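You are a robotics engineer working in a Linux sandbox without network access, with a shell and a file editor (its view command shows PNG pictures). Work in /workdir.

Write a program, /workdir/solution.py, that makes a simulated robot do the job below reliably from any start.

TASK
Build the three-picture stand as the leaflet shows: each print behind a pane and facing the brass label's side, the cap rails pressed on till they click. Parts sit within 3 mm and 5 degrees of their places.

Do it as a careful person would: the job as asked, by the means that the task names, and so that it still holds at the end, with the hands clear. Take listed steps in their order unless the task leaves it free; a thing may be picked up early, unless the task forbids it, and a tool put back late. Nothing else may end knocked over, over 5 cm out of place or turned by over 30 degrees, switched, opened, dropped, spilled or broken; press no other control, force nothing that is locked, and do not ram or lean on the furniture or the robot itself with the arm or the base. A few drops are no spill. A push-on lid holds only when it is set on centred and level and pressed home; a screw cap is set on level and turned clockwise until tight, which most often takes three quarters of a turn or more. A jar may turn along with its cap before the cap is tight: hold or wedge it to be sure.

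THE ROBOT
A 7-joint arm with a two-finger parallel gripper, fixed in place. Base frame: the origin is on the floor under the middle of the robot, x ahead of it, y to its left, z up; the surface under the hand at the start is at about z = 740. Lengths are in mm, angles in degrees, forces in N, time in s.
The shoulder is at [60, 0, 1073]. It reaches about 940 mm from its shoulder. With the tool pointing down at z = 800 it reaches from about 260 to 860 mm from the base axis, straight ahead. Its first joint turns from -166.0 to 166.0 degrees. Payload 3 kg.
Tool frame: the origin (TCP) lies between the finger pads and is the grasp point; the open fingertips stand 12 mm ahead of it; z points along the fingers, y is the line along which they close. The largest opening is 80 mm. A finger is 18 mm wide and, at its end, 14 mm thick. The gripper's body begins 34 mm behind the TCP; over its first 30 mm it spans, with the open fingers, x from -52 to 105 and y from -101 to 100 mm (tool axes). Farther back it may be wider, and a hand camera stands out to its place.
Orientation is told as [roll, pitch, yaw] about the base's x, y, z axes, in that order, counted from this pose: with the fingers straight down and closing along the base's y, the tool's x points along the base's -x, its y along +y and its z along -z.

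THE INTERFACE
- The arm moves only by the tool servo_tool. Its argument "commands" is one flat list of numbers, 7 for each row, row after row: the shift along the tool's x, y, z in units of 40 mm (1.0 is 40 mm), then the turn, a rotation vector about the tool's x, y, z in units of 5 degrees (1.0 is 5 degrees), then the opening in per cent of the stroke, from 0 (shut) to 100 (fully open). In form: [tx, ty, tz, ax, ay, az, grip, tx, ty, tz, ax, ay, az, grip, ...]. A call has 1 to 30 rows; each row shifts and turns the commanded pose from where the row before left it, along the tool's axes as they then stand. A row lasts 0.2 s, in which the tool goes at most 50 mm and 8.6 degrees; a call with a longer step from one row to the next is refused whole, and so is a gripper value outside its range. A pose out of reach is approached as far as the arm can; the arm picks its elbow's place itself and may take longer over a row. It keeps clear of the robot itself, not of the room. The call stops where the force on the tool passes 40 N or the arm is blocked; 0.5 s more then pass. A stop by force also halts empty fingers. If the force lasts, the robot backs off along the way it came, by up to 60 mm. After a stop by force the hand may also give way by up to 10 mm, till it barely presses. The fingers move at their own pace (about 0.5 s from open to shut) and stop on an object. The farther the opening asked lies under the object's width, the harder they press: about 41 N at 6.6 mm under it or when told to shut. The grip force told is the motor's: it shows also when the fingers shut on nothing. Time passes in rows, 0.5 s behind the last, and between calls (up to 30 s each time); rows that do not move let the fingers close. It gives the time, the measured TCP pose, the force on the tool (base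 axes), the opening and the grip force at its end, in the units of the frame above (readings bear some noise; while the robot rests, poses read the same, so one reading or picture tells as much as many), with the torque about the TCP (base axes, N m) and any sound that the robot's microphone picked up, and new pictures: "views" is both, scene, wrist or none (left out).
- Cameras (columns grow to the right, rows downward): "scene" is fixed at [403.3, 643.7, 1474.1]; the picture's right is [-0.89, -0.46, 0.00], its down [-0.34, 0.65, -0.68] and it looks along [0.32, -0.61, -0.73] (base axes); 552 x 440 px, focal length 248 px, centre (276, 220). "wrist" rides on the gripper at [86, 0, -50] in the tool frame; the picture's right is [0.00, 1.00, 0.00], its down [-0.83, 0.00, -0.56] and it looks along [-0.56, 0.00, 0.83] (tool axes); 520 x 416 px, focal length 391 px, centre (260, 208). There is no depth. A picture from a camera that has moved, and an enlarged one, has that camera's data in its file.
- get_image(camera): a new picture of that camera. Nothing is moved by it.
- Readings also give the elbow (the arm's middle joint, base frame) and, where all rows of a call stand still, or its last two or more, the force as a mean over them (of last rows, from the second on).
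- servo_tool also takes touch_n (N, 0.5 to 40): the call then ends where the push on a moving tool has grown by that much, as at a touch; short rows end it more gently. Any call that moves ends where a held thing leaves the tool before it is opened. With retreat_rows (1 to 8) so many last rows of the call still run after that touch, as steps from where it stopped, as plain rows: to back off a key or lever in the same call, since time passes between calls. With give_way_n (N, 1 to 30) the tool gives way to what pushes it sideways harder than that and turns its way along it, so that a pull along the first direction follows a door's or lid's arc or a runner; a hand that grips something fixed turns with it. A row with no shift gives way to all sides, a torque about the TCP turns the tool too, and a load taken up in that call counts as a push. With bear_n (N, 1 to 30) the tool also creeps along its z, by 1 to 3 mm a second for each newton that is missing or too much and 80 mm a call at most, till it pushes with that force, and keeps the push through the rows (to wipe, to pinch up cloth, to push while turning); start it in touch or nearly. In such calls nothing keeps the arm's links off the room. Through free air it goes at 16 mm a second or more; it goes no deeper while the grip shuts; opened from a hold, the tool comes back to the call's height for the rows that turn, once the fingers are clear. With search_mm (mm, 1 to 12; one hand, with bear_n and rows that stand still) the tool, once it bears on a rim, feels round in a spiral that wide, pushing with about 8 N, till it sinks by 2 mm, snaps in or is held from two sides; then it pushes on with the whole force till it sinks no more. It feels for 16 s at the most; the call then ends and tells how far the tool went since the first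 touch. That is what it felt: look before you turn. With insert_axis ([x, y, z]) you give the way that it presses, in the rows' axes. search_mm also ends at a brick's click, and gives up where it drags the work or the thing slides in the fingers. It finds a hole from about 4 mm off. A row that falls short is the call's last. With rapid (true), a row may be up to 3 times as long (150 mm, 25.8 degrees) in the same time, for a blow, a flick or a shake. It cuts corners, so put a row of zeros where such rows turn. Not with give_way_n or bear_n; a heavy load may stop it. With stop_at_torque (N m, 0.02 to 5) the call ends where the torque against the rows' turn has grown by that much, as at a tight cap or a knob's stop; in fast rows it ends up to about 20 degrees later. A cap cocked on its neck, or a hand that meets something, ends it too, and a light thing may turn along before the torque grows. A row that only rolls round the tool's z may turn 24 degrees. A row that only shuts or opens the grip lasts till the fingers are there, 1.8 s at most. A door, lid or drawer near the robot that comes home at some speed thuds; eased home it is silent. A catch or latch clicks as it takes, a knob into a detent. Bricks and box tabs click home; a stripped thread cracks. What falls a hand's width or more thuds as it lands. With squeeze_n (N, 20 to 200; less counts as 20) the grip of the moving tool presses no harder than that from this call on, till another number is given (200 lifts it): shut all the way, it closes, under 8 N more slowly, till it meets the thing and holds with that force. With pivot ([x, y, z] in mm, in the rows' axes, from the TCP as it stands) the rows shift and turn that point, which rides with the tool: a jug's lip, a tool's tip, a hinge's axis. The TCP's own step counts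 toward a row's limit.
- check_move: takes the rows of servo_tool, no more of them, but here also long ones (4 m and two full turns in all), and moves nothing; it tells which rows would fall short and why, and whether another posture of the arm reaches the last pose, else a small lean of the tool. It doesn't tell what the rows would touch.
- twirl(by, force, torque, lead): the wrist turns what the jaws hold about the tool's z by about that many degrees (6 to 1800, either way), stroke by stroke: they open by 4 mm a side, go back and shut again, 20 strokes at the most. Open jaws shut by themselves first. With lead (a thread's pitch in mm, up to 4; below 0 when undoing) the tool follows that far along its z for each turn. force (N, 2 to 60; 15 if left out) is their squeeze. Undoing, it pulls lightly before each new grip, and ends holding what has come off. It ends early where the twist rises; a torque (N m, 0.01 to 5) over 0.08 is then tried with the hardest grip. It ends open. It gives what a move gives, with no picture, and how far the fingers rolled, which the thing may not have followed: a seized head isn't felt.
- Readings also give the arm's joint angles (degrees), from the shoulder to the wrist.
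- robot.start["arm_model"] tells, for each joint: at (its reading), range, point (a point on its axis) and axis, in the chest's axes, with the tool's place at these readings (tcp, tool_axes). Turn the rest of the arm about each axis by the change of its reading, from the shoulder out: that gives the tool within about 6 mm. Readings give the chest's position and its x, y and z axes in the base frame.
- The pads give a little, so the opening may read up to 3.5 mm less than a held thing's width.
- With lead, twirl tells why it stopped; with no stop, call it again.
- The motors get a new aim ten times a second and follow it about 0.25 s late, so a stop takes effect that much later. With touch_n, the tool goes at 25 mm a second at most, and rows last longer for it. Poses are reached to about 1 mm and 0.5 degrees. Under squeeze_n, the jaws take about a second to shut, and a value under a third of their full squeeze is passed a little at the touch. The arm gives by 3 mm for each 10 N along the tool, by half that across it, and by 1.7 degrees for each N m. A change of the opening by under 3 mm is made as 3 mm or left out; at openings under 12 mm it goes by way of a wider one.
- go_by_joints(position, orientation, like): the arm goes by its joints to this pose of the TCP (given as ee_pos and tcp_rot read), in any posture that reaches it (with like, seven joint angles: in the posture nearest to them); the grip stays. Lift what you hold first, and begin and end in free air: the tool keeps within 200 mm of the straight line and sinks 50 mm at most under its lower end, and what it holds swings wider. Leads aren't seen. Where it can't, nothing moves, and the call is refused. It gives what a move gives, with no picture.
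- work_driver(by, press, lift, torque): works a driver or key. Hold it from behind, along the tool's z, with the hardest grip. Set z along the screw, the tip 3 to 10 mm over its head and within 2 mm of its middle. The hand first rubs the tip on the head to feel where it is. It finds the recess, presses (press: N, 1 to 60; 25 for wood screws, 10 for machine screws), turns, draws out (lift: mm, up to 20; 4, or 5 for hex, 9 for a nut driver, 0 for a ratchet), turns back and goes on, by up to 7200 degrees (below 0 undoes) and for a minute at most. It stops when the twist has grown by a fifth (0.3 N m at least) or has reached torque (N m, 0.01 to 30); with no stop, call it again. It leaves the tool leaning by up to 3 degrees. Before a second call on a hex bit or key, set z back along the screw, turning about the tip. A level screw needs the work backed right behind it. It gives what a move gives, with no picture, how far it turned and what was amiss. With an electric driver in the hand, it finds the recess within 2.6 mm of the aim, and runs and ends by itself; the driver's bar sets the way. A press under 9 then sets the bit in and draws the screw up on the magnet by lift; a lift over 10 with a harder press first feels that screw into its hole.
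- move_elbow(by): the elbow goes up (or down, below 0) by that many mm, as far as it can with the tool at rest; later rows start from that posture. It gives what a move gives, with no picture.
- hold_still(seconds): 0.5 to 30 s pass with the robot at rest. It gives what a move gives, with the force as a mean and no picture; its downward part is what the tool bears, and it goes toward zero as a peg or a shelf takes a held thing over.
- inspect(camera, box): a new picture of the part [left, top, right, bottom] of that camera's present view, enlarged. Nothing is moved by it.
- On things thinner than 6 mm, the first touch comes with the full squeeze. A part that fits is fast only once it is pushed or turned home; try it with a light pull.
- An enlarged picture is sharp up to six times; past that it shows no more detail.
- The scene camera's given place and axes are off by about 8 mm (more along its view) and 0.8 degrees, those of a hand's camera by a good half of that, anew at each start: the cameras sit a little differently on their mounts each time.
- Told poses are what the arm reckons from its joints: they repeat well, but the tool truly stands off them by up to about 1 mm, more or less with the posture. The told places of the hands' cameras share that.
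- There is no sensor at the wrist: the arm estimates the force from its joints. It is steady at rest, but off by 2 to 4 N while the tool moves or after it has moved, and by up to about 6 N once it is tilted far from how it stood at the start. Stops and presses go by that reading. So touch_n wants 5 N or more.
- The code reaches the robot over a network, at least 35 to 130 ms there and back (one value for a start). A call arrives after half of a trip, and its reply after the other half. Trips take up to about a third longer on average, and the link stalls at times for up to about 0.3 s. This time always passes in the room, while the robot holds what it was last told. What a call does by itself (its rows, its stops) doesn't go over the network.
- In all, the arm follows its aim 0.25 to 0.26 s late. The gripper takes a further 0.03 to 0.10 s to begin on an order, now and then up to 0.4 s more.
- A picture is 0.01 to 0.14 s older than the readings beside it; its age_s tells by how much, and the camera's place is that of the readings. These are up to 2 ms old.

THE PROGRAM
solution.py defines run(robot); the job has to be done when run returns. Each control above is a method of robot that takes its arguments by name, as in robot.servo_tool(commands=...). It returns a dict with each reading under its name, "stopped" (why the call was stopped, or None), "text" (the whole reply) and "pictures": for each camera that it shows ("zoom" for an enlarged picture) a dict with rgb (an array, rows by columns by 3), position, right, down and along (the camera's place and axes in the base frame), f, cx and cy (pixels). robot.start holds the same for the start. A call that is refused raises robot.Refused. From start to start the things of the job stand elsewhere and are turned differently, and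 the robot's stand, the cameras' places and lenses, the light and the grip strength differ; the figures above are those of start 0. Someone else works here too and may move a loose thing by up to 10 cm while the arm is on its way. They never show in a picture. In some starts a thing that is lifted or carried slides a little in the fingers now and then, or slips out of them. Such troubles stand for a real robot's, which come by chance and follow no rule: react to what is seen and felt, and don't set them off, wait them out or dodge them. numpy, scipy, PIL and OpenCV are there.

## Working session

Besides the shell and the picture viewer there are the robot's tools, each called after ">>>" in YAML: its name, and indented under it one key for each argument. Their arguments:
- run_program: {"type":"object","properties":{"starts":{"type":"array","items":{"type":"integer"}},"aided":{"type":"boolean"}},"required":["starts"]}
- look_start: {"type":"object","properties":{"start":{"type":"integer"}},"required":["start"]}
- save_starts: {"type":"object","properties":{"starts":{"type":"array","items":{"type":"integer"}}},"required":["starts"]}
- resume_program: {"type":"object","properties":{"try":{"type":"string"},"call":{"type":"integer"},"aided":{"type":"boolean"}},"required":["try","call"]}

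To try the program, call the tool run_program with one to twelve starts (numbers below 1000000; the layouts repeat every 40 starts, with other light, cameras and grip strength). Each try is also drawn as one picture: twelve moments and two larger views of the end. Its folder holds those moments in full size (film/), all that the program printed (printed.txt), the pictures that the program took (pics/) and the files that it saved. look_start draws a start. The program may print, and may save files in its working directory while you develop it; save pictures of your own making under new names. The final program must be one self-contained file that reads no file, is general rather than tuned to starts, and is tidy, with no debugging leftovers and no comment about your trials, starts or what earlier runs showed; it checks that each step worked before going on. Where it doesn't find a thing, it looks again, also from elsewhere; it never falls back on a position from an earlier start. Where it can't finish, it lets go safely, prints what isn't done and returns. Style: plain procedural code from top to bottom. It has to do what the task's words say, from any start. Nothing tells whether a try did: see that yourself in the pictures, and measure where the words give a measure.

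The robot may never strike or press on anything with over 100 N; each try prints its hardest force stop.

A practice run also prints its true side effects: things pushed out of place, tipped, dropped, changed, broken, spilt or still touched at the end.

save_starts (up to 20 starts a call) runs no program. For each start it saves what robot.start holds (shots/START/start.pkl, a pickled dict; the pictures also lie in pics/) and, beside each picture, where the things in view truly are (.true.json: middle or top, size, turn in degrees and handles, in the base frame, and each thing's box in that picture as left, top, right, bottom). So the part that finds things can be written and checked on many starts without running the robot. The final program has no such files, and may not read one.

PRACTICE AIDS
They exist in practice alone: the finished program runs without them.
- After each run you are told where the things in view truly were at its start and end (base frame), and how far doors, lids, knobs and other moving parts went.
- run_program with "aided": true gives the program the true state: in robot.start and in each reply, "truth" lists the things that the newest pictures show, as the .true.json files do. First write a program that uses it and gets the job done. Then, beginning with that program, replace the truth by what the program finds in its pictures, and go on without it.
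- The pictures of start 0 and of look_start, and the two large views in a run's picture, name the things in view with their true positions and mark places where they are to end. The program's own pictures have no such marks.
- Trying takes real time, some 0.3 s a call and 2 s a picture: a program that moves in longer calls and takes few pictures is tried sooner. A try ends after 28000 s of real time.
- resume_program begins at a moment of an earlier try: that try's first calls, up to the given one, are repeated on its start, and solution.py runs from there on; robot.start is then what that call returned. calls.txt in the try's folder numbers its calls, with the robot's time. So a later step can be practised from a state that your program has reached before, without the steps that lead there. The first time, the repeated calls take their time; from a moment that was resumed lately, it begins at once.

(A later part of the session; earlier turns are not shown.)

```bash
cd /workdir; mkdir -p dev; cat > dev/base.py <<'E'
import numpy as np, cv2, pickle, os, time
from scipy.spatial.transform import Rotation as Rot
R0 = np.diag([-1.0, 1.0, -1.0])
class S: pass
st = S()
def rot_of(r): return Rot.from_euler('xyz', r['tcp_rot'], degrees=True).as_matrix() @ R0
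def Rz(a): return Rot.from_euler('z', a, degrees=True).as_matrix()
def Ry(a): return Rot.from_euler('y', a, degrees=True).as_matrix()
def Rx(a): return Rot.from_euler('x', a, degrees=True).as_matrix()
def init(robot):
    st.robot = robot; st.r = robot.start; st.grip = min(100.0, robot.start['gripper_width']/0.8); st.n = 0
def pose(): return np.array(st.r['ee_pos'], float), rot_of(st.r)
def rows_to(p0, Ra, p1, Rb, grip, step=45.0, turn=8.0):
    rv = Rot.from_matrix(Ra.T @ Rb).as_rotvec(degrees=True)
    n = int(max(1, np.ceil(np.linalg.norm(p1-p0)/step), np.ceil(np.linalg.norm(rv)/turn)))
    rows = []
    for i in range(n):
        R = Ra @ Rot.from_rotvec(rv*i/n, degrees=True).as_matrix()
        rows.append(list(R.T @ (p1-p0)/n/40) + list(rv/n/5) + [grip])
    return rows
def send(rows, **kw):
    kw.setdefault('views', 'none')
    for i in range(0, len(rows), 30):
        st.r = st.robot.servo_tool(commands=[float(x) for r in rows[i:i+30] for x in r], **kw)
        if st.r['stopped']: print('STOPPED', st.r['stopped']); break
    return st.r
def goto(p, R=None, step=45.0, turn=8.0, **kw):
    p0, Ra = pose()
    return send(rows_to(p0, Ra, np.array(p, float), Ra if R is None else R, st.grip, step, turn), **kw)
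def snap(cam='wrist', name=None):
    r = st.robot.get_image(camera=cam)
    pic = r['pictures'][cam]
    if name: pickle.dump(dict(pic=pic, truth=r.get('truth'), pos=st.r['ee_pos'], rot=st.r['tcp_rot']), open(name+'.pkl', 'wb'))
    return pic
def zoom(cam, box, name=None):
    r = st.robot.inspect(camera=cam, box=[int(b) for b in box])
    pic = r['pictures']['zoom']
    if name: pickle.dump(dict(pic=pic, truth=r.get('truth'), pos=st.r['ee_pos'], rot=st.r['tcp_rot']), open(name+'.pkl', 'wb'))
    return pic
E
cat > dev/e1.py <<'E'
def run(robot):
    init(robot)
    print(os.getcwd(), os.listdir('.'))
    print(robot.start['truth'])
    p=zoom('scene',[150,100,290,230],'z0'); print({k:(v if k!='rgb' else v.shape) for k,v in p.items()})
    zoom('scene',[170,140,370,380],'z1')
    goto([600,85,1100], R0)
    print(st.r['text'])
    snap('wrist','a')
    goto([680,85,1050], Ry(-15)@R0)
    print(st.r['text'])
    snap('wrist','b')
    zoom('wrist',[0,0,260,208]);zoom('wrist',[260,0,520,208]);zoom('wrist',[0,208,260,416]);zoom('wrist',[260,208,520,416])
    goto([600,85,950], Ry(10)@R0)
    snap('wrist','c')
    goto([560,400,980], Ry(10)@R0)
    snap('wrist','d')
    goto([560,-230,980], Ry(10)@R0)
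    snap('wrist','e')
E
cat dev/base.py dev/e1.py > solution.py
```

```text
(no output)
```

>>> run_program:
  starts: [0]
  aided: true

```text
start 0: the program ran to its end; ended at 14 s after 16 calls; force stops 0; side effects: none; picture: runs/004_start0/film.png
truly, at the start (base frame, mm): grooved gilt frame middle [737.0, -180.0, 808.0], turned -90.0 degrees; red flower print middle [628.0, 350.0, 799.0], turned -90.0 degrees; acrylic pane middle [738.0, 460.0, 799.0], turned -90.0 degrees; grooved gilt frame middle [627.0, -180.0, 808.0], turned -90.0 degrees; blue flower print middle [518.0, 350.0, 799.0], turned -90.0 degrees; acrylic pane middle [628.0, 460.0, 799.0], turned -90.0 degrees; grooved gilt frame middle [517.0, -180.0, 808.0], turned -90.0 degrees; yellow flower print middle [738.0, 350.0, 799.0], turned -90.0 degrees; acrylic pane middle [518.0, 460.0, 799.0], turned -90.0 degrees; brass pillar middle [707.0, -290.0, 810.0], turned -90.0 degrees; brass pillar middle [607.0, -290.0, 810.0], turned -90.0 degrees; cap rail middle [528.0, 216.0, 756.0], turned 107.0 degrees; cap rail middle [539.0, 64.0, 756.0], turned 57.0 degrees; cap rail middle [532.0, -58.0, 756.0], turned -38.0 degrees; mantel job board middle [627.0, 85.0, 754.0], turned -90.0 degrees; walnut plinth middle [682.0, 85.0, 764.0], turned -90.0 degrees
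truly, at the end (base frame, mm): grooved gilt frame middle [737.0, -180.0, 808.0], turned -90.0 degrees; red flower print middle [628.0, 350.0, 799.0], turned -90.0 degrees; acrylic pane middle [738.0, 460.0, 799.0], turned -90.0 degrees; grooved gilt frame middle [627.0, -180.0, 808.0], turned -90.0 degrees; blue flower print middle [518.0, 350.0, 799.0], turned -90.0 degrees; acrylic pane middle [628.0, 460.0, 799.0], turned -90.0 degrees; grooved gilt frame middle [517.0, -180.0, 808.0], turned -90.0 degrees; yellow flower print middle [738.0, 350.0, 799.0], turned -90.0 degrees; acrylic pane middle [518.0, 460.0, 799.0], turned -90.0 degrees; brass pillar middle [707.0, -290.0, 810.0], turned -90.0 degrees; brass pillar middle [607.0, -290.0, 810.0], turned -90.0 degrees; cap rail middle [528.0, 216.0, 756.0], turned 107.0 degrees; cap rail middle [539.0, 64.0, 756.0], turned 57.0 degrees; cap rail middle [532.0, -58.0, 756.0], turned -38.0 degrees; walnut plinth middle [682.0, 85.0, 764.0], turned -90.0 degrees; mantel job board middle [627.0, 85.0, 754.0], turned -90.0 degrees
}, {'name': 'grooved gilt frame', 'centre': [517.0, -180.0, 808.0], 'size': [92.0, 18.0, 118.0], 'yaw': -90.0, 'tilt': 0, 'foot_top_z': [749.0, 867.0]}, {'name': 'yellow flower print', 'centre': [738.0, 350.0, 799.0], 'size': [74.0, 2.0, 100.0], 'yaw': -90.0, 'tilt': 2, 'foot_top_z': [749.0, 849.0]}, {'name': 'acrylic pane', 'centre': [518.0, 460.0, 799.0], 'size': [74.0, 2.0, 100.0], 'yaw': -90.0, 'tilt': 2, 'foot_top_z': [749.0, 849.0]}, {'name': 'brass pillar', 'centre': [707.0, -290.0, 810.0], 'size': [18.0, 18.0, 123.0], 'yaw': -90.0, 'tilt': 0, 'foot_top_z': [749.0, 872.0]}, {'name': 'brass pillar', 'centre': [607.0, -290.0, 810.0], 'size': [18.0, 18.0, 123.0], 'yaw': -90.0, 'tilt':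 0, 'foot_top_z': [749.0, 872.0]}, {'name': 'cap rail', 'centre': [528.0, 216.0, 756.0], 'size': [92.0, 18.0, 15.0], 'yaw': 107.0, 'tilt': 0, 'foot_top_z': [749.0, 764.0]}, {'name': 'cap rail', 'centre': [539.0, 64.0, 756.0], 'size': [92.0, 18.0, 15.0], 'yaw': 57.0, 'tilt': 0, 'foot_top_z': [749.0, 764.0]}, {'name': 'cap rail', 'centre': [532.0, -58.0, 756.0], 'size': [92.0, 18.0, 15.0], 'yaw': -38.0, 'tilt': 0, 'foot_top_z': [749.0, 764.0]}, {'name': 'mantel job board', 'centre': [627.0, 85.0, 754.0], 'size': [860.0, 330.0, 29.0], 'yaw': -90.0, 'tilt': 0, 'foot_top_z': [740.0, 769.0]}, {'name': 'walnut plinth', 'centre': [682.0, 85.0, 764.0], 'size': [372.0, 88.0, 31.0], 'yaw': -90.0, 'tilt': 0, 'foot_top_z': [749.0, 780.0]}]
{'position': array([ 403.3,  643.7, 1474.1]), 'right': array([-0.8863, -0.4631,  0.    ]), 'down': array([-0.3375,  0.6459, -0.6848]), 'along': array([ 0.3171, -0.6069, -0.7287]), 'f': 838.4, 'cx': 465.5, 'cy': 406.2, 'age_s': 0.049, 'rgb': (440, 552, 3)}
t: 3.1
ee_pos: [599.5, 85.1, 1099.5]
tcp_rot: [0.0, 0.0, 0.0]
wrist_force: [0.2, -0.5, -1.3]
moment: [0.01, 0.06, 0.1]
gripper_width: 79.9
finger_force: 0.0
joint angles: [31.9, -1.6, -22.8, 116.0, -0.7, 65.5, 9.5]
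elbow: [134.2, 9.0, 1391.1]
joints allow a turn about the tool's z of: [100.0, -210.0]
chest position: [-0.1, -0.1, 1072.9]
chest axes: [[1.0, 0.0, 0.0], [0.0, 1.0, 0.0], [0.0, 0.0, 1.0]]
t: 5.1
ee_pos: [679.9, 85.6, 1049.9]
tcp_rot: [0.0, -15.1, 0.2]
wrist_force: [0.5, -0.5, -1.2]
moment: [-0.06, -0.08, 0.12]
gripper_width: 79.9
finger_force: 0.1
joint angles: [30.2, 8.2, -22.6, 116.7, 1.7, 40.7, 6.9]
elbow: [179.8, 32.9, 1375.0]
joints allow a turn about the tool's z of: [110.0, -220.0]
chest position: [-0.1, -0.1, 1072.9]
chest axes: [[1.0, 0.0, 0.0], [0.0, 1.0, 0.0], [0.0, 0.0, 1.0]]
```

```bash
cd /workdir; ls -R runs/004_start0; head -c 300 runs/004_start0/printed.txt; cat runs/004_start0/calls.txt
```

```text
runs/004_start0:
a.pkl
b.pkl
c.pkl
calls.txt
d.pkl
e.pkl
film
film.png
pics
printed.txt
solution.py
z0.pkl
z1.pkl

runs/004_start0/film:
00_0s.png
01_0s.png
02_5s.png
03_5s.png
04_5s.png
05_5s.png
06_14s.png
07_14s.png
08_14s.png
09_14s.png
10_14s.png
11_14s.png

runs/004_start0/pics:
000_scene.json
000_scene.png
000_wrist.json
000_wrist.png
001_zoom.json
001_zoom.png
002_zoom.json
002_zoom.png
004_wrist.json
004_wrist.png
007_wrist.json
007_wrist.png
008_zoom.json
008_zoom.png
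009_zoom.json
009_zoom.png
010_zoom.json
010_zoom.png
011_zoom.json
011_zoom.png
013_wrist.json
013_wrist.png
015_wrist.json
015_wrist.png
018_wrist.json
018_wrist.png
/workdir/runs/004_start0 ['.link', 'solution.py', 'printed.txt', 'pics']
[{'name': 'grooved gilt frame', 'centre': [737.0, -180.0, 808.0], 'size': [92.0, 18.0, 118.0], 'yaw': -90.0, 'tilt': 0, 'foot_top_z': [749.0, 867.0]}, {'name': 'red flower print', 'centre': [628.0, 350.0, 799.0], 'size': [74.0,1 0.1 s inspect
2 0.1 s inspect
3 3.1 s servo_tool
4 3.2 s get_image
5 5.1 s servo_tool
6 5.2 s get_image
7 5.2 s inspect
8 5.3 s inspect
9 5.4 s inspect
10 5.5 s inspect
11 6.9 s servo_tool
12 7.0 s get_image
13 9.9 s servo_tool
14 10.0 s get_image
15 14.2 s servo_tool
16 14.2 s get_image
```

View /workdir/runs/004_start0/film.png

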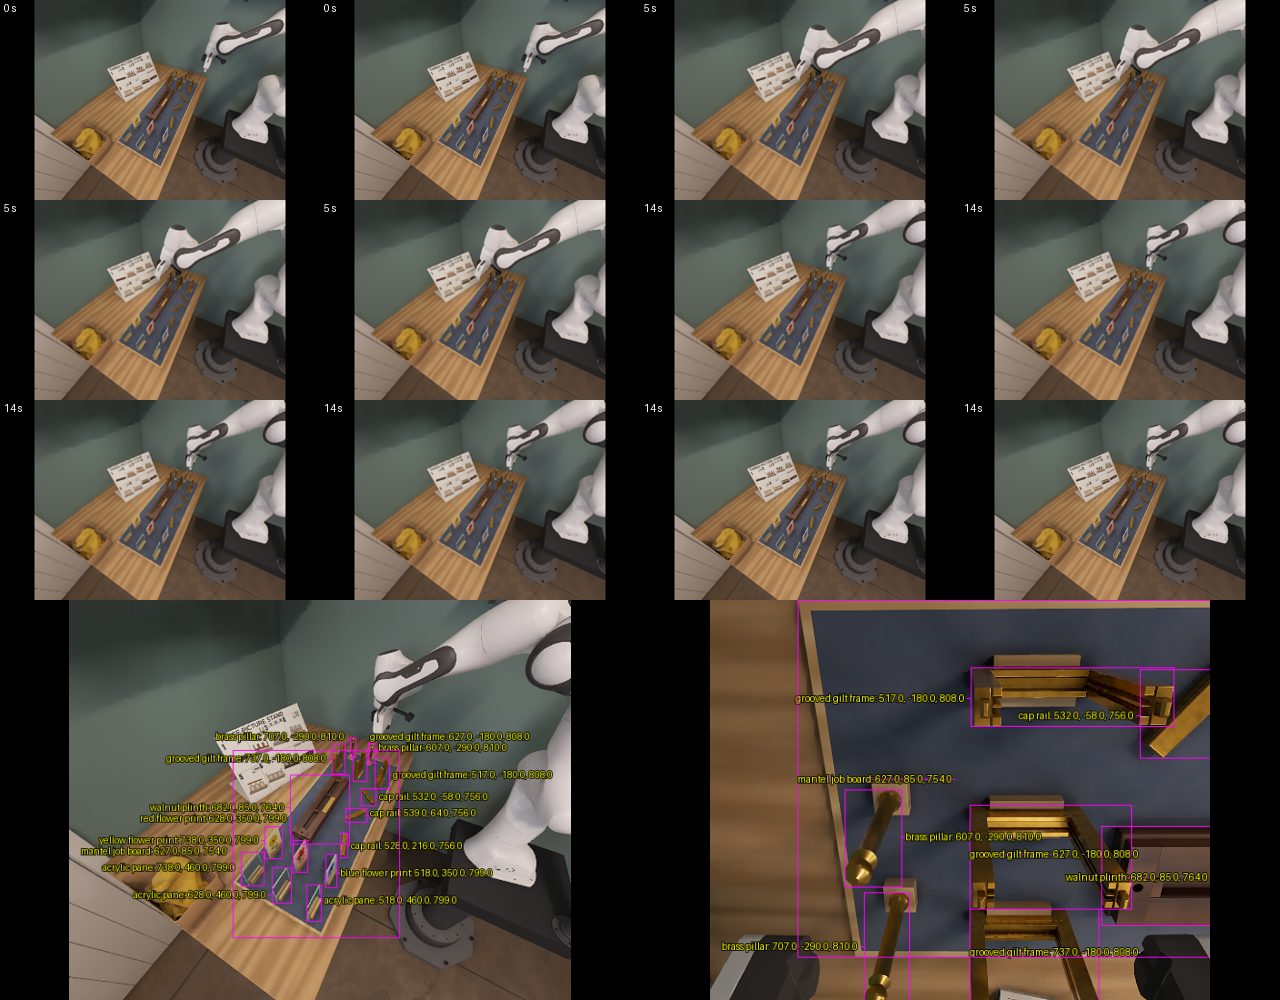

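View /workdir/runs/004_start0/pics/001_zoom.png

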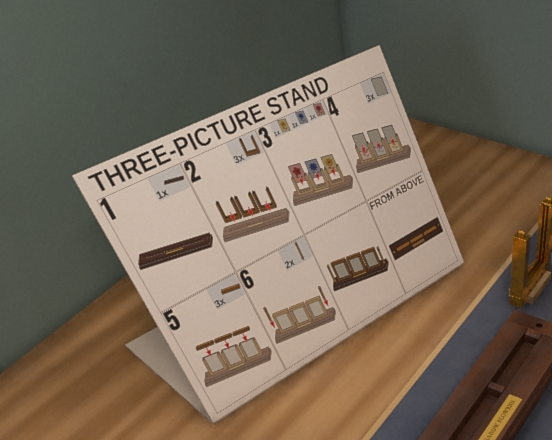

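View /workdir/runs/004_start0/pics/007_wrist.png

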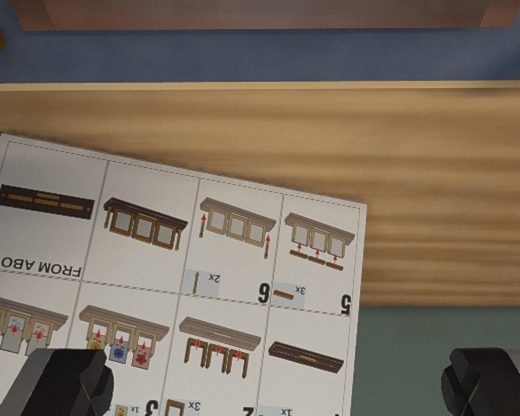

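View /workdir/runs/004_start0/pics/013_wrist.png

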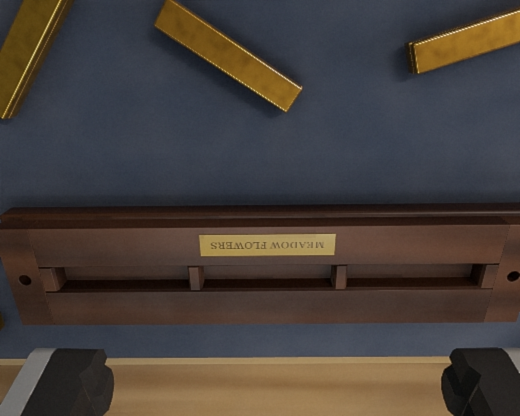

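View /workdir/runs/004_start0/pics/015_wrist.png

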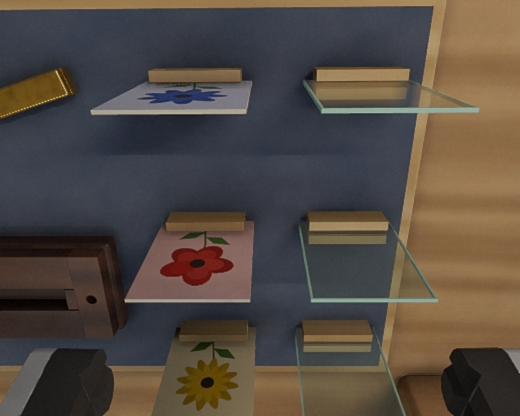

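```bash
cd /workdir; cat >> dev/base.py <<'E'
CAM_P = np.array([86.0, 0, -50]); CAM_A = np.array([-0.5614, 0, 0.8275])
def view_pose(target, dist, R):
    return np.array(target, float) - R @ (CAM_P + CAM_A*dist)
def project(pic, P):
    d = np.asarray(P, float) - pic['position']
    z = d @ pic['along']
    return np.stack([pic['cx'] + pic['f']*(d @ pic['right'])/z, pic['cy'] + pic['f']*(d @ pic['down'])/z], -1)
def zoom_at(pic, P, half_mm, name=None):
    c = project(pic, P); z = (np.array(P)-pic['position']) @ pic['along']
    h = max(44, pic['f']*half_mm/z)
    x0 = np.clip(c[0]-h, 0, 520-2*h); y0 = np.clip(c[1]-h*.8, 0, 416-1.6*h)
    return zoom('wrist', [x0, y0, x0+2*h, y0+1.6*h], name)
E
cat > dev/e1.py <<'E'
def run(robot):
    init(robot)
    goto([620,20,1080], Ry(-25)@R0)
    p=snap('wrist','a')
    for x in (60,190,320):
      for y in (110,230):
        zoom('wrist',[x,y,x+150,y+120])
    # frame from top
    R=Ry(34)@R0
    goto(view_pose([517,-180,867],190,R)+[0,0,60],R)
    goto(view_pose([517,-180,867],190,R),R)
    p=snap('wrist','f_top')
    zoom_at(p,[517,-180,867],55,'f_top_z')
    zoom_at(p,[517,-140,867],15,'f_top_z1')
    zoom_at(p,[517,-220,867],15,'f_top_z2')
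    goto(view_pose([517,-180,820],260,Ry(-10)@R0),Ry(-10)@R0)
    p=snap('wrist','f_front')
    zoom_at(p,[517,-180,810],75,'f_front_z')
    zoom_at(p,[517,-140,857],15,'f_front_z1')
    zoom_at(p,[517,-200,760],35,'f_front_z2')
    zoom_at(p,[607,-290,810],75,'pil')
    zoom_at(p,[607,-290,860],20,'pil1')
    zoom_at(p,[607,-290,760],20,'pil2')
    goto([450,64,1000],Ry(-10)@R0)
    goto(view_pose([539,64,756],230,Ry(-20)@R0),Ry(-20)@R0)
    p=snap('wrist','cap')
    zoom_at(p,[539,64,756],55,'cap_z')
    zoom_at(p,[532,-58,756],55,'cap_z1')
    zoom_at(p,[528,216,756],55,'cap_z2')
E
cat dev/base.py dev/e1.py > solution.py
```

```text
(no output)
```

>>> run_program:
  starts: [0]

```text
start 0: the program ran to its end; ended at 14 s after 28 calls; force stops 0; side effects: none; picture: runs/005_start0/film.png
truly, at the start (base frame, mm): grooved gilt frame middle [737.0, -180.0, 808.0], turned -90.0 degrees; red flower print middle [628.0, 350.0, 799.0], turned -90.0 degrees; acrylic pane middle [738.0, 460.0, 799.0], turned -90.0 degrees; grooved gilt frame middle [627.0, -180.0, 808.0], turned -90.0 degrees; blue flower print middle [518.0, 350.0, 799.0], turned -90.0 degrees; acrylic pane middle [628.0, 460.0, 799.0], turned -90.0 degrees; grooved gilt frame middle [517.0, -180.0, 808.0], turned -90.0 degrees; yellow flower print middle [738.0, 350.0, 799.0], turned -90.0 degrees; acrylic pane middle [518.0, 460.0, 799.0], turned -90.0 degrees; brass pillar middle [707.0, -290.0, 810.0], turned -90.0 degrees; brass pillar middle [607.0, -290.0, 810.0], turned -90.0 degrees; cap rail middle [528.0, 216.0, 756.0], turned 107.0 degrees; cap rail middle [539.0, 64.0, 756.0], turned 57.0 degrees; cap rail middle [532.0, -58.0, 756.0], turned -38.0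 degrees; mantel job board middle [627.0, 85.0, 754.0], turned -90.0 degrees; walnut plinth middle [682.0, 85.0, 764.0], turned -90.0 degrees
truly, at the end (base frame, mm): grooved gilt frame middle [737.0, -180.0, 808.0], turned -90.0 degrees; red flower print middle [628.0, 350.0, 799.0], turned -90.0 degrees; acrylic pane middle [738.0, 460.0, 799.0], turned -90.0 degrees; grooved gilt frame middle [627.0, -180.0, 808.0], turned -90.0 degrees; blue flower print middle [518.0, 350.0, 799.0], turned -90.0 degrees; acrylic pane middle [628.0, 460.0, 799.0], turned -90.0 degrees; grooved gilt frame middle [517.0, -180.0, 808.0], turned -90.0 degrees; yellow flower print middle [738.0, 350.0, 799.0], turned -90.0 degrees; acrylic pane middle [518.0, 460.0, 799.0], turned -90.0 degrees; brass pillar middle [707.0, -290.0, 810.0], turned -90.0 degrees; brass pillar middle [607.0, -290.0, 810.0], turned -90.0 degrees; cap rail middle [528.0, 216.0, 756.0], turned 107.0 degrees; cap rail middle [539.0, 64.0, 756.0], turned 57.0 degrees; cap rail middle [532.0, -58.0, 756.0], turned -38.0 degrees; mantel job board middle [627.0, 85.0, 754.0], turned -90.0 degrees; walnut plinth middle [682.0, 85.0, 764.0], turned -90.0 degrees
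```

```bash
cd /workdir; cat > dev/mont.py <<'E'
import sys, glob
from PIL import Image, ImageDraw
def mont(files, out, cols=3, scale=1.0, rot=False):
    ims=[Image.open(f).convert('RGB') for f in files]
    if rot: ims=[i.rotate(180) for i in ims]
    w=int(max(i.width for i in ims)*scale); h=int(max(i.height for i in ims)*scale)
    M=Image.new('RGB',(w*cols,h*((len(ims)+cols-1)//cols)))
    for k,(i,f) in enumerate(zip(ims,files)):
        i=i.resize((int(i.width*scale),int(i.height*scale)),Image.LANCZOS)
        ImageDraw.Draw(i).text((3,3),f.split('/')[-1] if len(set(x.split('/')[-1] for x in files))==len(files) else f,fill=(255,255,0))
        M.paste(i,(k%cols*w,k//cols*h))
    M.save(out)
if __name__=='__main__':
    a=sys.argv[1:]
    mont(a[4:],a[0],int(a[1]),float(a[2]),a[3]=='1')
E
cd runs/005_start0/pics; ls *.png; python3 /workdir/dev/mont.py /tmp/m1.png 3 1 1 009_zoom.png 007_zoom.png 005_zoom.png 008_zoom.png 006_zoom.png 004_zoom.png
```

```text
000_scene.png
000_wrist.png
002_wrist.png
003_zoom.png
004_zoom.png
005_zoom.png
006_zoom.png
007_zoom.png
008_zoom.png
012_wrist.png
013_zoom.png
014_zoom.png
015_zoom.png
017_wrist.png
018_zoom.png
019_zoom.png
020_zoom.png
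021_zoom.png
022_zoom.png
023_zoom.png
027_wrist.png
028_zoom.png
029_zoom.png
030_zoom.pngTraceback (most recent call last):
  File "/workdir/dev/mont.py", line 15, in <module>
    mont(a[4:],a[0],int(a[1]),float(a[2]),a[3]=='1')
    ~~~~^^^^^^^^^^^^^^^^^^^^^^^^^^^^^^^^^^^^^^^^^^^^
  File "/workdir/dev/mont.py", line 4, in mont
    ims=[Image.open(f).convert('RGB') for f in files]
         ~~~~~~~~~~^^^
    fp = builtins.open(filename, "rb")
FileNotFoundError: [Errno 2] No such file or directory: '009_zoom.png'
```

```bash
cd /workdir/runs/005_start0/pics; python3 /workdir/dev/mont.py /tmp/m1.png 3 1 1 008_zoom.png 006_zoom.png 004_zoom.png 007_zoom.png 005_zoom.png 003_zoom.png; python3 /workdir/dev/mont.py /tmp/m2.png 3 1 0 012_wrist.png 013_zoom.png 014_zoom.png 015_zoom.png 017_wrist.png 018_zoom.png;  python3 /workdir/dev/mont.py /tmp/m3.png 3 1 1 019_zoom.png 020_zoom.png 021_zoom.png 022_zoom.png 023_zoom.png 027_wrist.png 028_zoom.png 029_zoom.png 030_zoom.png
```

```text
(no output)
```

View /tmp/m1.png

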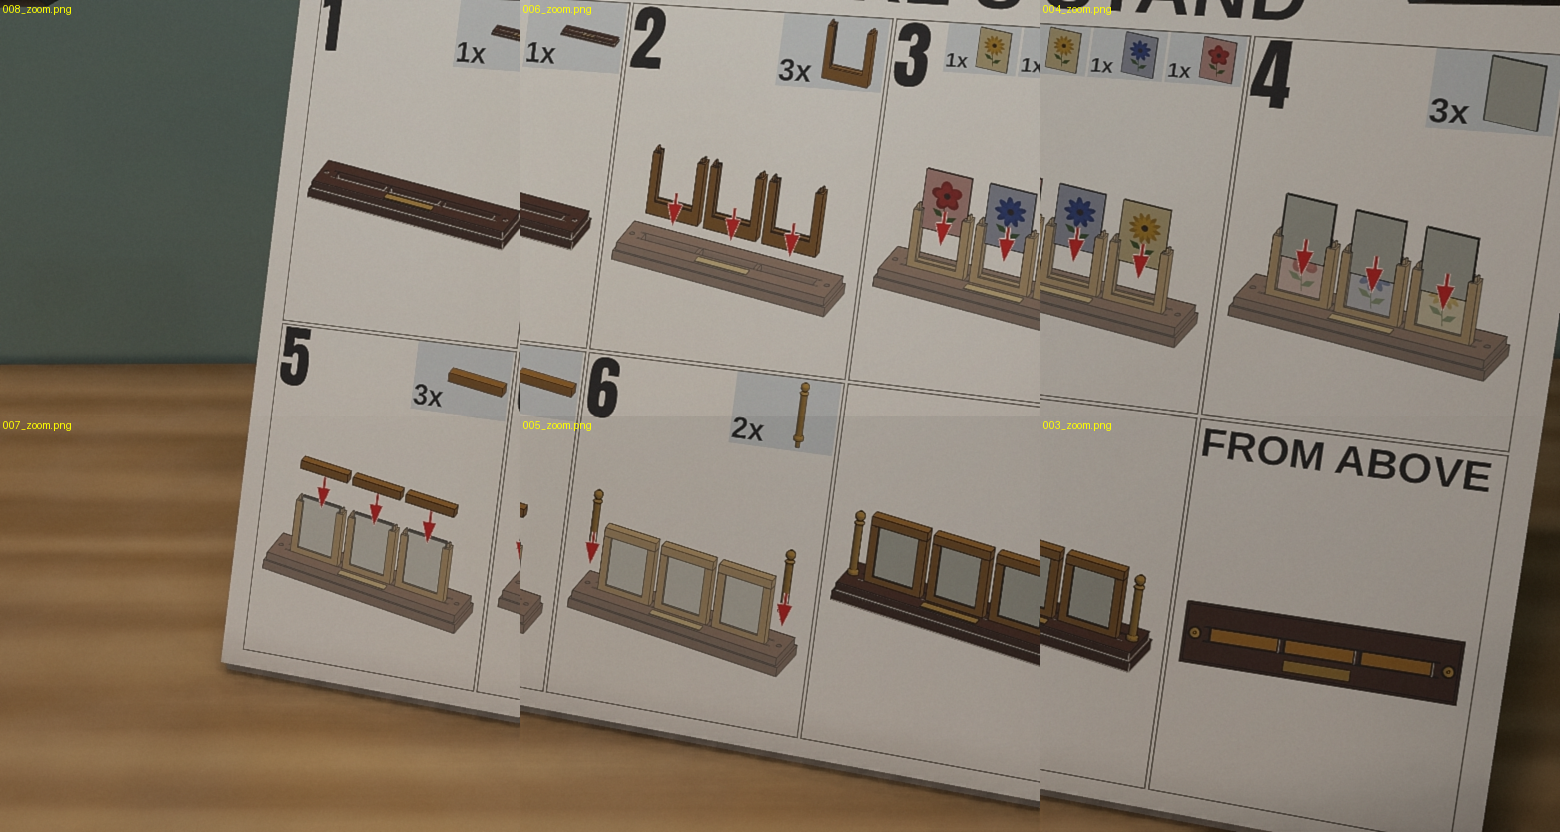

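View /tmp/m2.png

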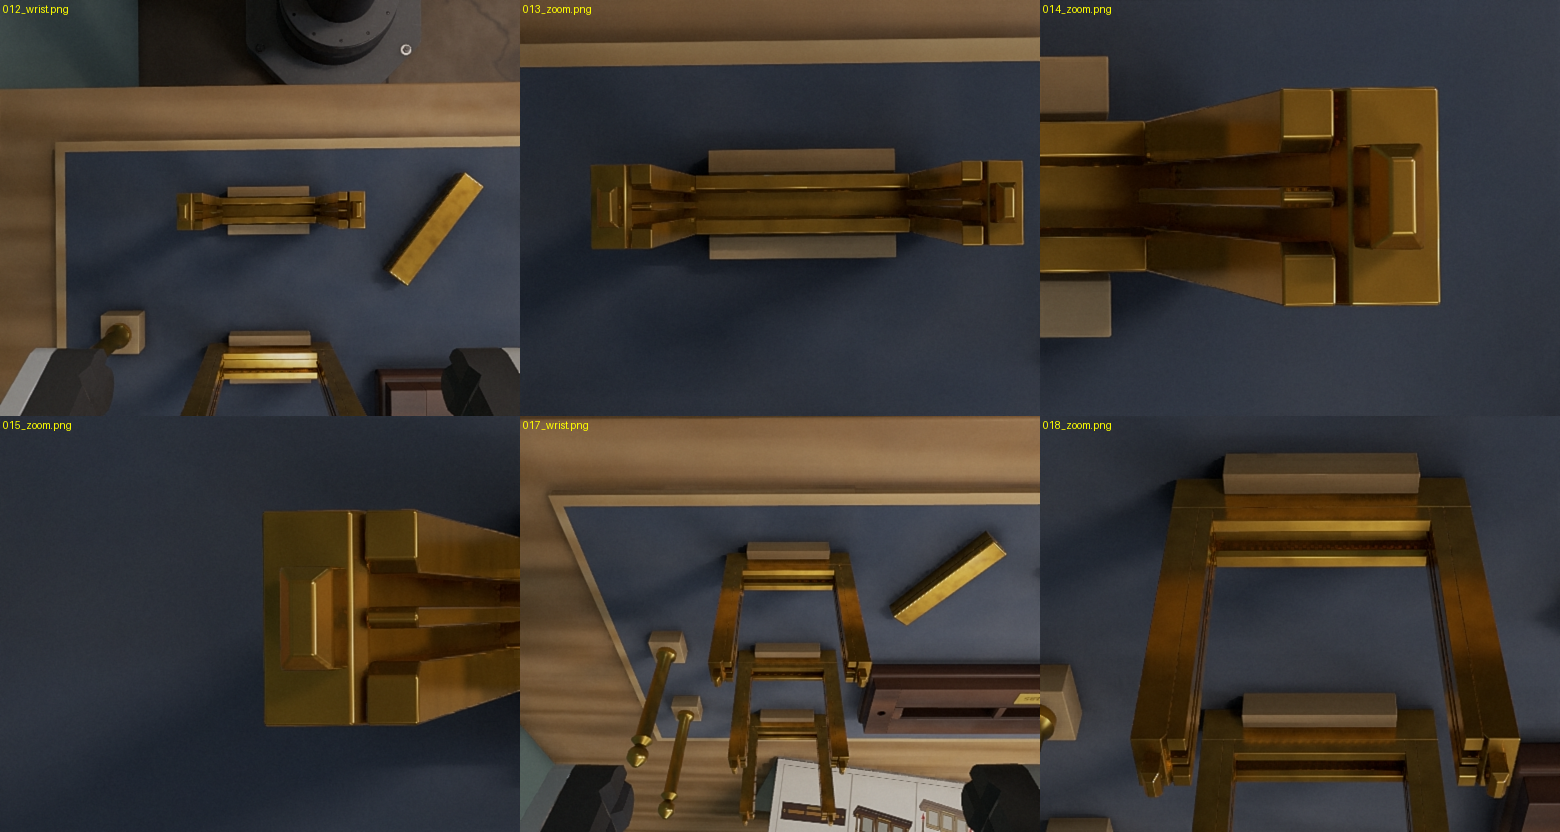

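View /tmp/m3.png

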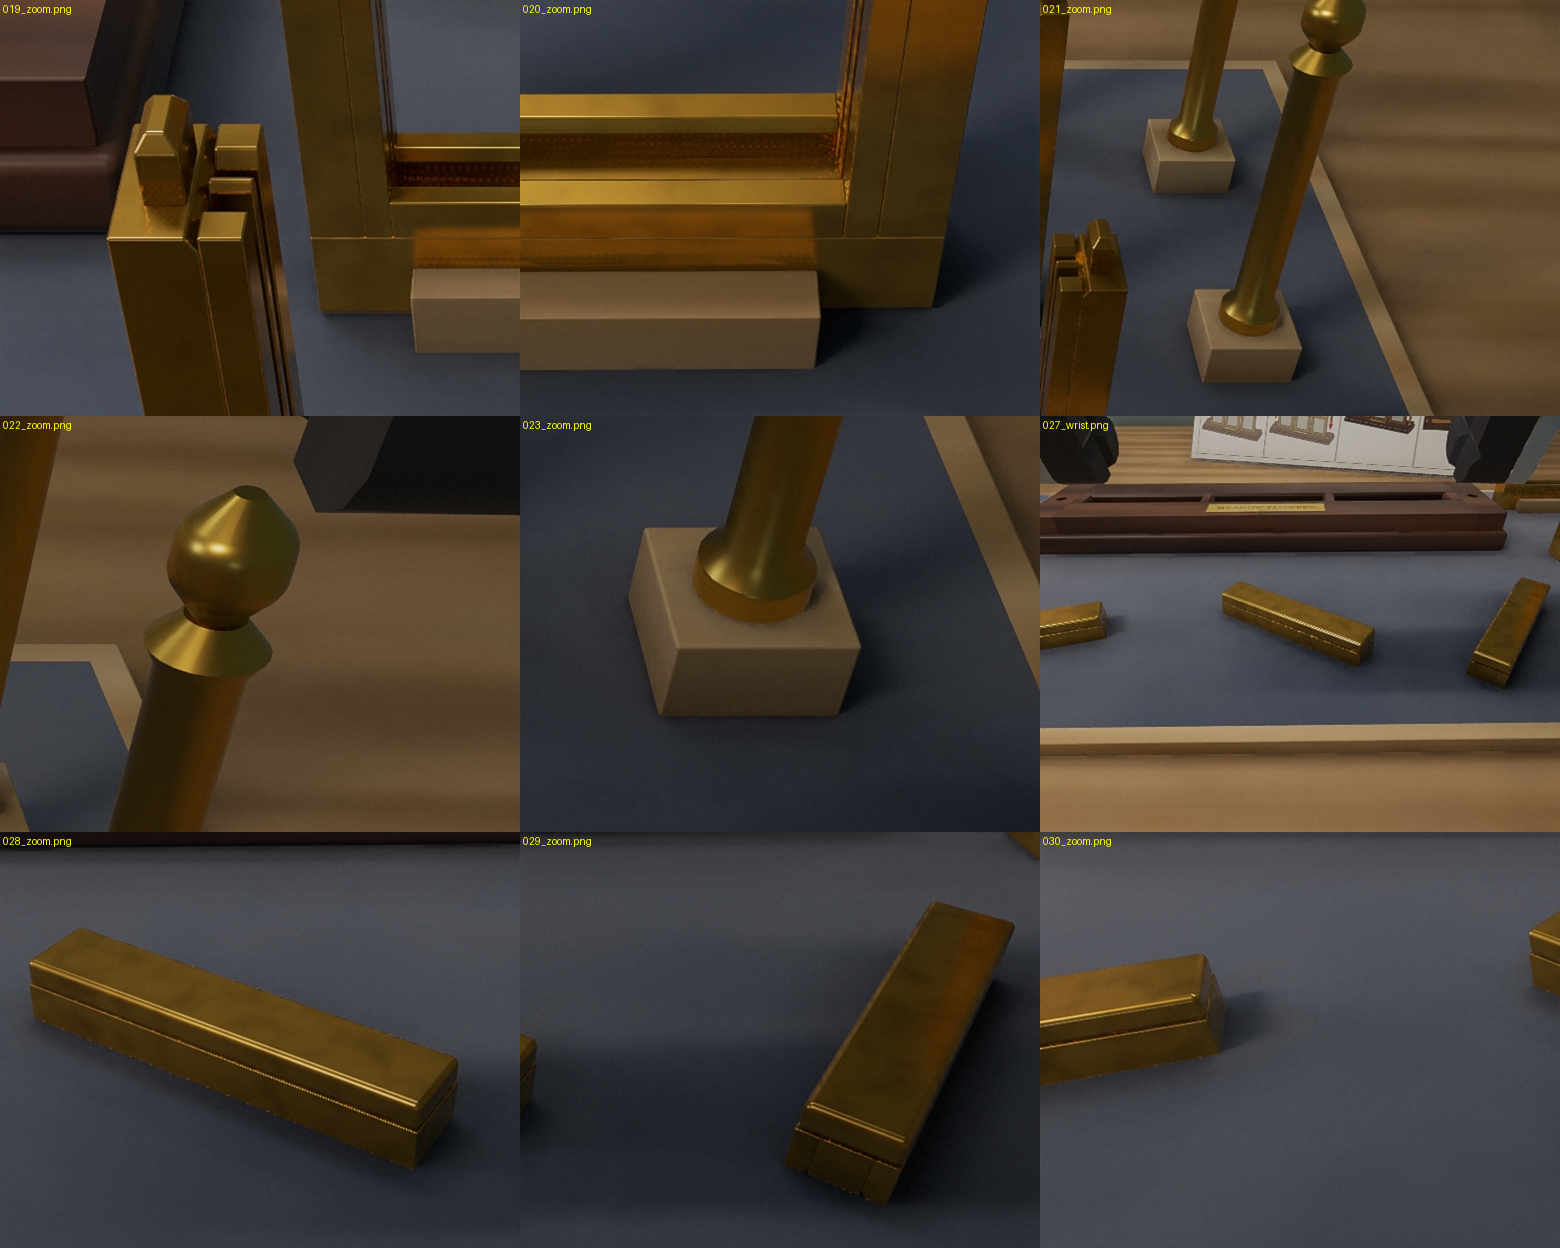

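```bash
cd /workdir; python3 - <<'E'
from PIL import Image, ImageDraw
M=Image.new('RGB',(8*276,5*220))
for s in range(40):
    i=Image.open(f'shots/{s}/pics/000_scene.png').resize((276,220),Image.LANCZOS)
    ImageDraw.Draw(i).text((3,3),str(s),fill=(255,255,0))
    M.paste(i,(s%8*276,s//8*220))
M.save('/tmp/m1.png')
E
```

```text
(no output)
```

View /tmp/m1.png

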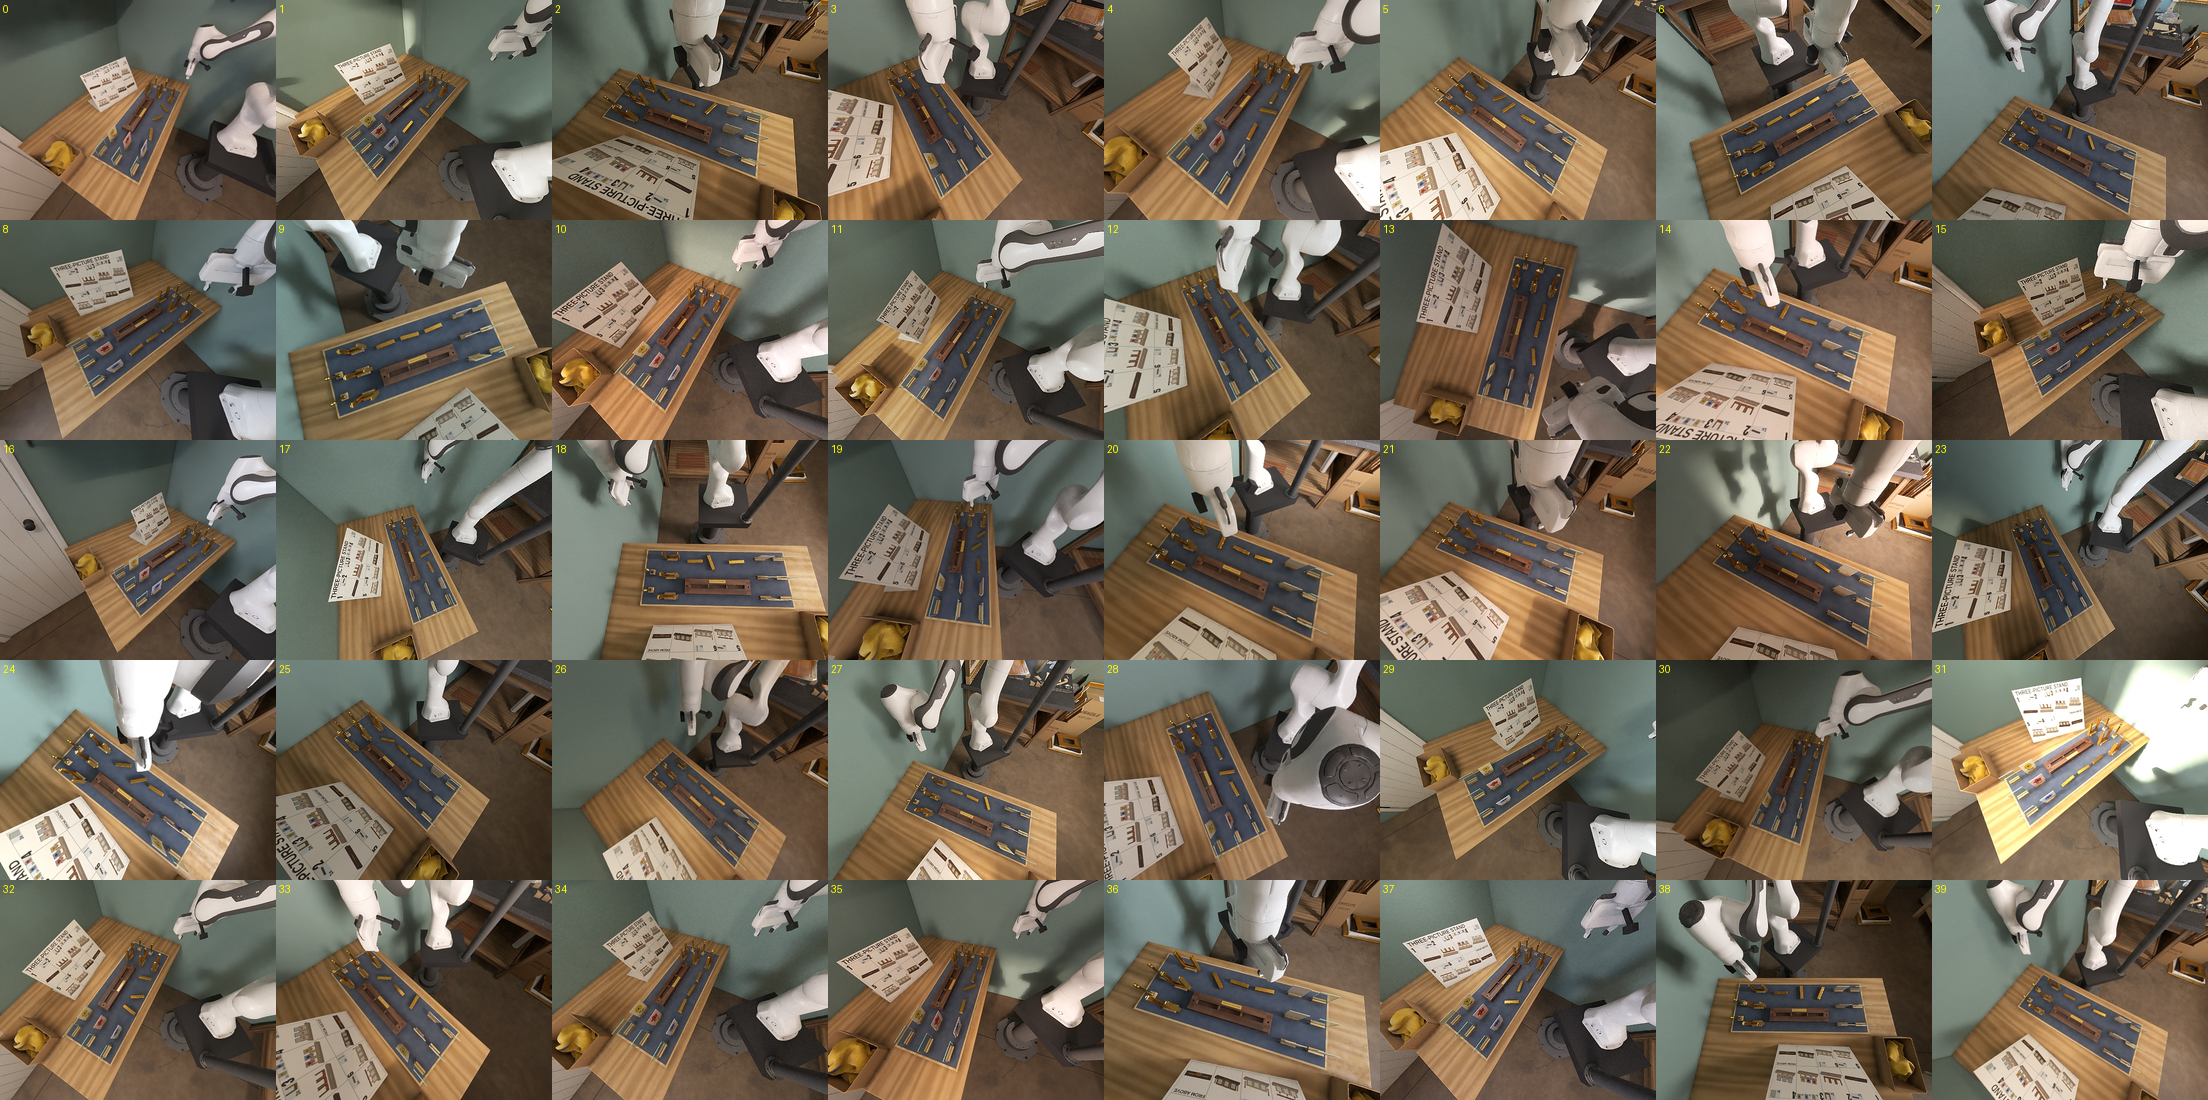

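```bash
cd /workdir; cat > lay2.py <<'E'
import json, pickle, numpy as np
for s in range(40):
    T=json.load(open(f'shots/{s}/pics/000_scene.true.json'))['things']
    d=pickle.load(open(f'shots/{s}/start.pkl','rb'))
    m=d['arm_model']
    sh=np.array(d['chest position'])+np.array(d['chest axes']).T@m['point'][0]
    b=[t for t in T if 'frame' in t['name']]
    c=np.mean([t['centre'] for t in b],0); yaw=b[0]['yaw']
    a=np.radians(yaw); R=np.array([[np.cos(a),np.sin(a)],[-np.sin(a),np.cos(a)]])
    c[:2]-=R.T@[265,0]
    S=R@(sh[:2]-c[:2])
    f=lambda u,v: round(np.hypot(u-S[0],v-S[1]))
    print(s,sh.round(),'sh(uv)',S.round(),'pane',f(-375,111),f(-375,1),'print',f(-265,111),'frame',f(265,110),'pillar',f(375,80),'hole',f(-168,55),f(168,55),'near',f(S[0],-90))
E
python3 lay2.py
```

```text
0 [  60.   -0. 1073.] sh(uv) [  85. -567.] pane 819 731 print 763 frame 701 pillar 709 hole 672 628 near 477
1 [  60.    0. 1073.] sh(uv) [  77. -635.] pane 872 780 print 820 frame 768 pillar 774 hole 732 695 near 545
2 [  60.   -0. 1073.] sh(uv) [  78. -485.] pane 748 664 print 687 frame 623 pillar 638 hole 593 547 near 395
3 [  60.    0. 1073.] sh(uv) [ 127. -485.] pane 779 699 print 713 frame 610 pillar 617 hole 615 541 near 395
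4 [  60.    0. 1073.] sh(uv) [ -23. -535.] pane 735 641 print 690 frame 706 pillar 732 hole 607 620 near 445
5 [  60.   -0. 1073.] sh(uv) [  78. -635.] pane 872 780 print 820 frame 768 pillar 774 hole 732 695 near 545
6 [  60.   -0. 1073.] sh(uv) [ -55. -527.] pane 714 617 print 672 frame 713 pillar 744 hole 593 623 near 437
7 [  60.    0. 1073.] sh(uv) [ 127. -584.] pane 858 771 print 799 frame 708 pillar 709 hole 704 641 near 494
8 [  60.    0. 1073.] sh(uv) [ 127. -585.] pane 858 772 print 799 frame 708 pillar 709 hole 705 641 near 495
9 [  60.    0. 1073.] sh(uv) [ 127. -585.] pane 858 772 print 799 frame 708 pillar 709 hole 704 641 near 495
10 [  60.    0. 1073.] sh(uv) [ 127. -535.] pane 818 734 print 755 frame 659 pillar 663 hole 659 591 near 445
11 [  60.   -0. 1073.] sh(uv) [ 128. -535.] pane 818 735 print 756 frame 659 pillar 663 hole 660 591 near 445
12 [  60.    0. 1073.] sh(uv) [  27. -535.] pane 761 670 print 709 frame 687 pillar 706 hole 621 606 near 445
13 [  60.   -0. 1073.] sh(uv) [  28. -585.] pane 804 711 print 755 frame 734 pillar 750 hole 669 655 near 495
14 [  60.   -0. 1073.] sh(uv) [  77. -535.] pane 789 701 print 731 frame 672 pillar 683 hole 639 597 near 445
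15 [  60.    0. 1073.] sh(uv) [  77. -535.] pane 788 701 print 731 frame 671 pillar 683 hole 639 596 near 445
16 [  60.    0. 1073.] sh(uv) [  85. -467.] pane 739 656 print 676 frame 604 pillar 619 hole 580 529 near 377
17 [  60.    0. 1073.] sh(uv) [  78. -484.] pane 748 664 print 687 frame 623 pillar 638 hole 593 547 near 394
18 [  60.    0. 1073.] sh(uv) [  -5. -577.] pane 781 686 print 735 frame 738 pillar 759 hole 653 655 near 487
19 [  60.    0. 1073.] sh(uv) [  77. -484.] pane 748 664 print 687 frame 623 pillar 638 hole 593 547 near 394
20 [  60.   -0. 1073.] sh(uv) [ 127. -585.] pane 858 772 print 799 frame 708 pillar 709 hole 705 641 near 495
21 [  60.    0. 1073.] sh(uv) [  77. -535.] pane 788 701 print 731 frame 671 pillar 683 hole 639 597 near 445
22 [  60.    0. 1073.] sh(uv) [ 128. -535.] pane 818 735 print 756 frame 659 pillar 662 hole 660 591 near 445
23 [  60.    0. 1073.] sh(uv) [  77. -635.] pane 872 780 print 820 frame 768 pillar 774 hole 732 695 near 545
24 [  60.    0. 1073.] sh(uv) [  77. -634.] pane 872 780 print 820 frame 768 pillar 774 hole 732 695 near 544
25 [  60.    0. 1073.] sh(uv) [  77. -484.] pane 748 664 print 687 frame 623 pillar 638 hole 593 547 near 394
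26 [  60.   -0. 1073.] sh(uv) [ 127. -535.] pane 818 735 print 756 frame 659 pillar 663 hole 660 591 near 445
27 [  60.    0. 1073.] sh(uv) [ 127. -584.] pane 858 771 print 799 frame 708 pillar 709 hole 704 641 near 494
28 [  60.    0. 1073.] sh(uv) [  78. -585.] pane 830 740 print 776 frame 720 pillar 728 hole 685 646 near 495
29 [  60.    0. 1073.] sh(uv) [ 128. -535.] pane 818 735 print 756 frame 659 pillar 663 hole 660 591 near 445
30 [  60.   -0. 1073.] sh(uv) [  28. -585.] pane 804 711 print 755 frame 734 pillar 750 hole 669 655 near 495
31 [  60.    0. 1073.] sh(uv) [ 127. -584.] pane 858 771 print 798 frame 708 pillar 709 hole 704 641 near 494
32 [  60.    0. 1073.] sh(uv) [ 127. -585.] pane 858 772 print 799 frame 708 pillar 709 hole 705 641 near 495
33 [  60.    0. 1073.] sh(uv) [ 127. -584.] pane 858 771 print 799 frame 708 pillar 709 hole 704 641 near 494
34 [  60.   -0. 1073.] sh(uv) [  77. -585.] pane 830 740 print 775 frame 720 pillar 728 hole 685 646 near 495
35 [  60.    0. 1073.] sh(uv) [  77. -635.] pane 872 780 print 820 frame 768 pillar 774 hole 732 696 near 545
36 [  60.    0. 1073.] sh(uv) [ 128. -535.] pane 818 735 print 756 frame 659 pillar 663 hole 660 591 near 445
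37 [  60.    0. 1073.] sh(uv) [  77. -584.] pane 830 740 print 775 frame 719 pillar 728 hole 685 646 near 494
38 [  60.    0. 1073.] sh(uv) [ 127. -485.] pane 779 699 print 713 frame 610 pillar 617 hole 615 541 near 395
39 [  60.    0. 1073.] sh(uv) [ 127. -485.] pane 779 699 print 713 frame 610 pillar 617 hole 615 541 near 395
```

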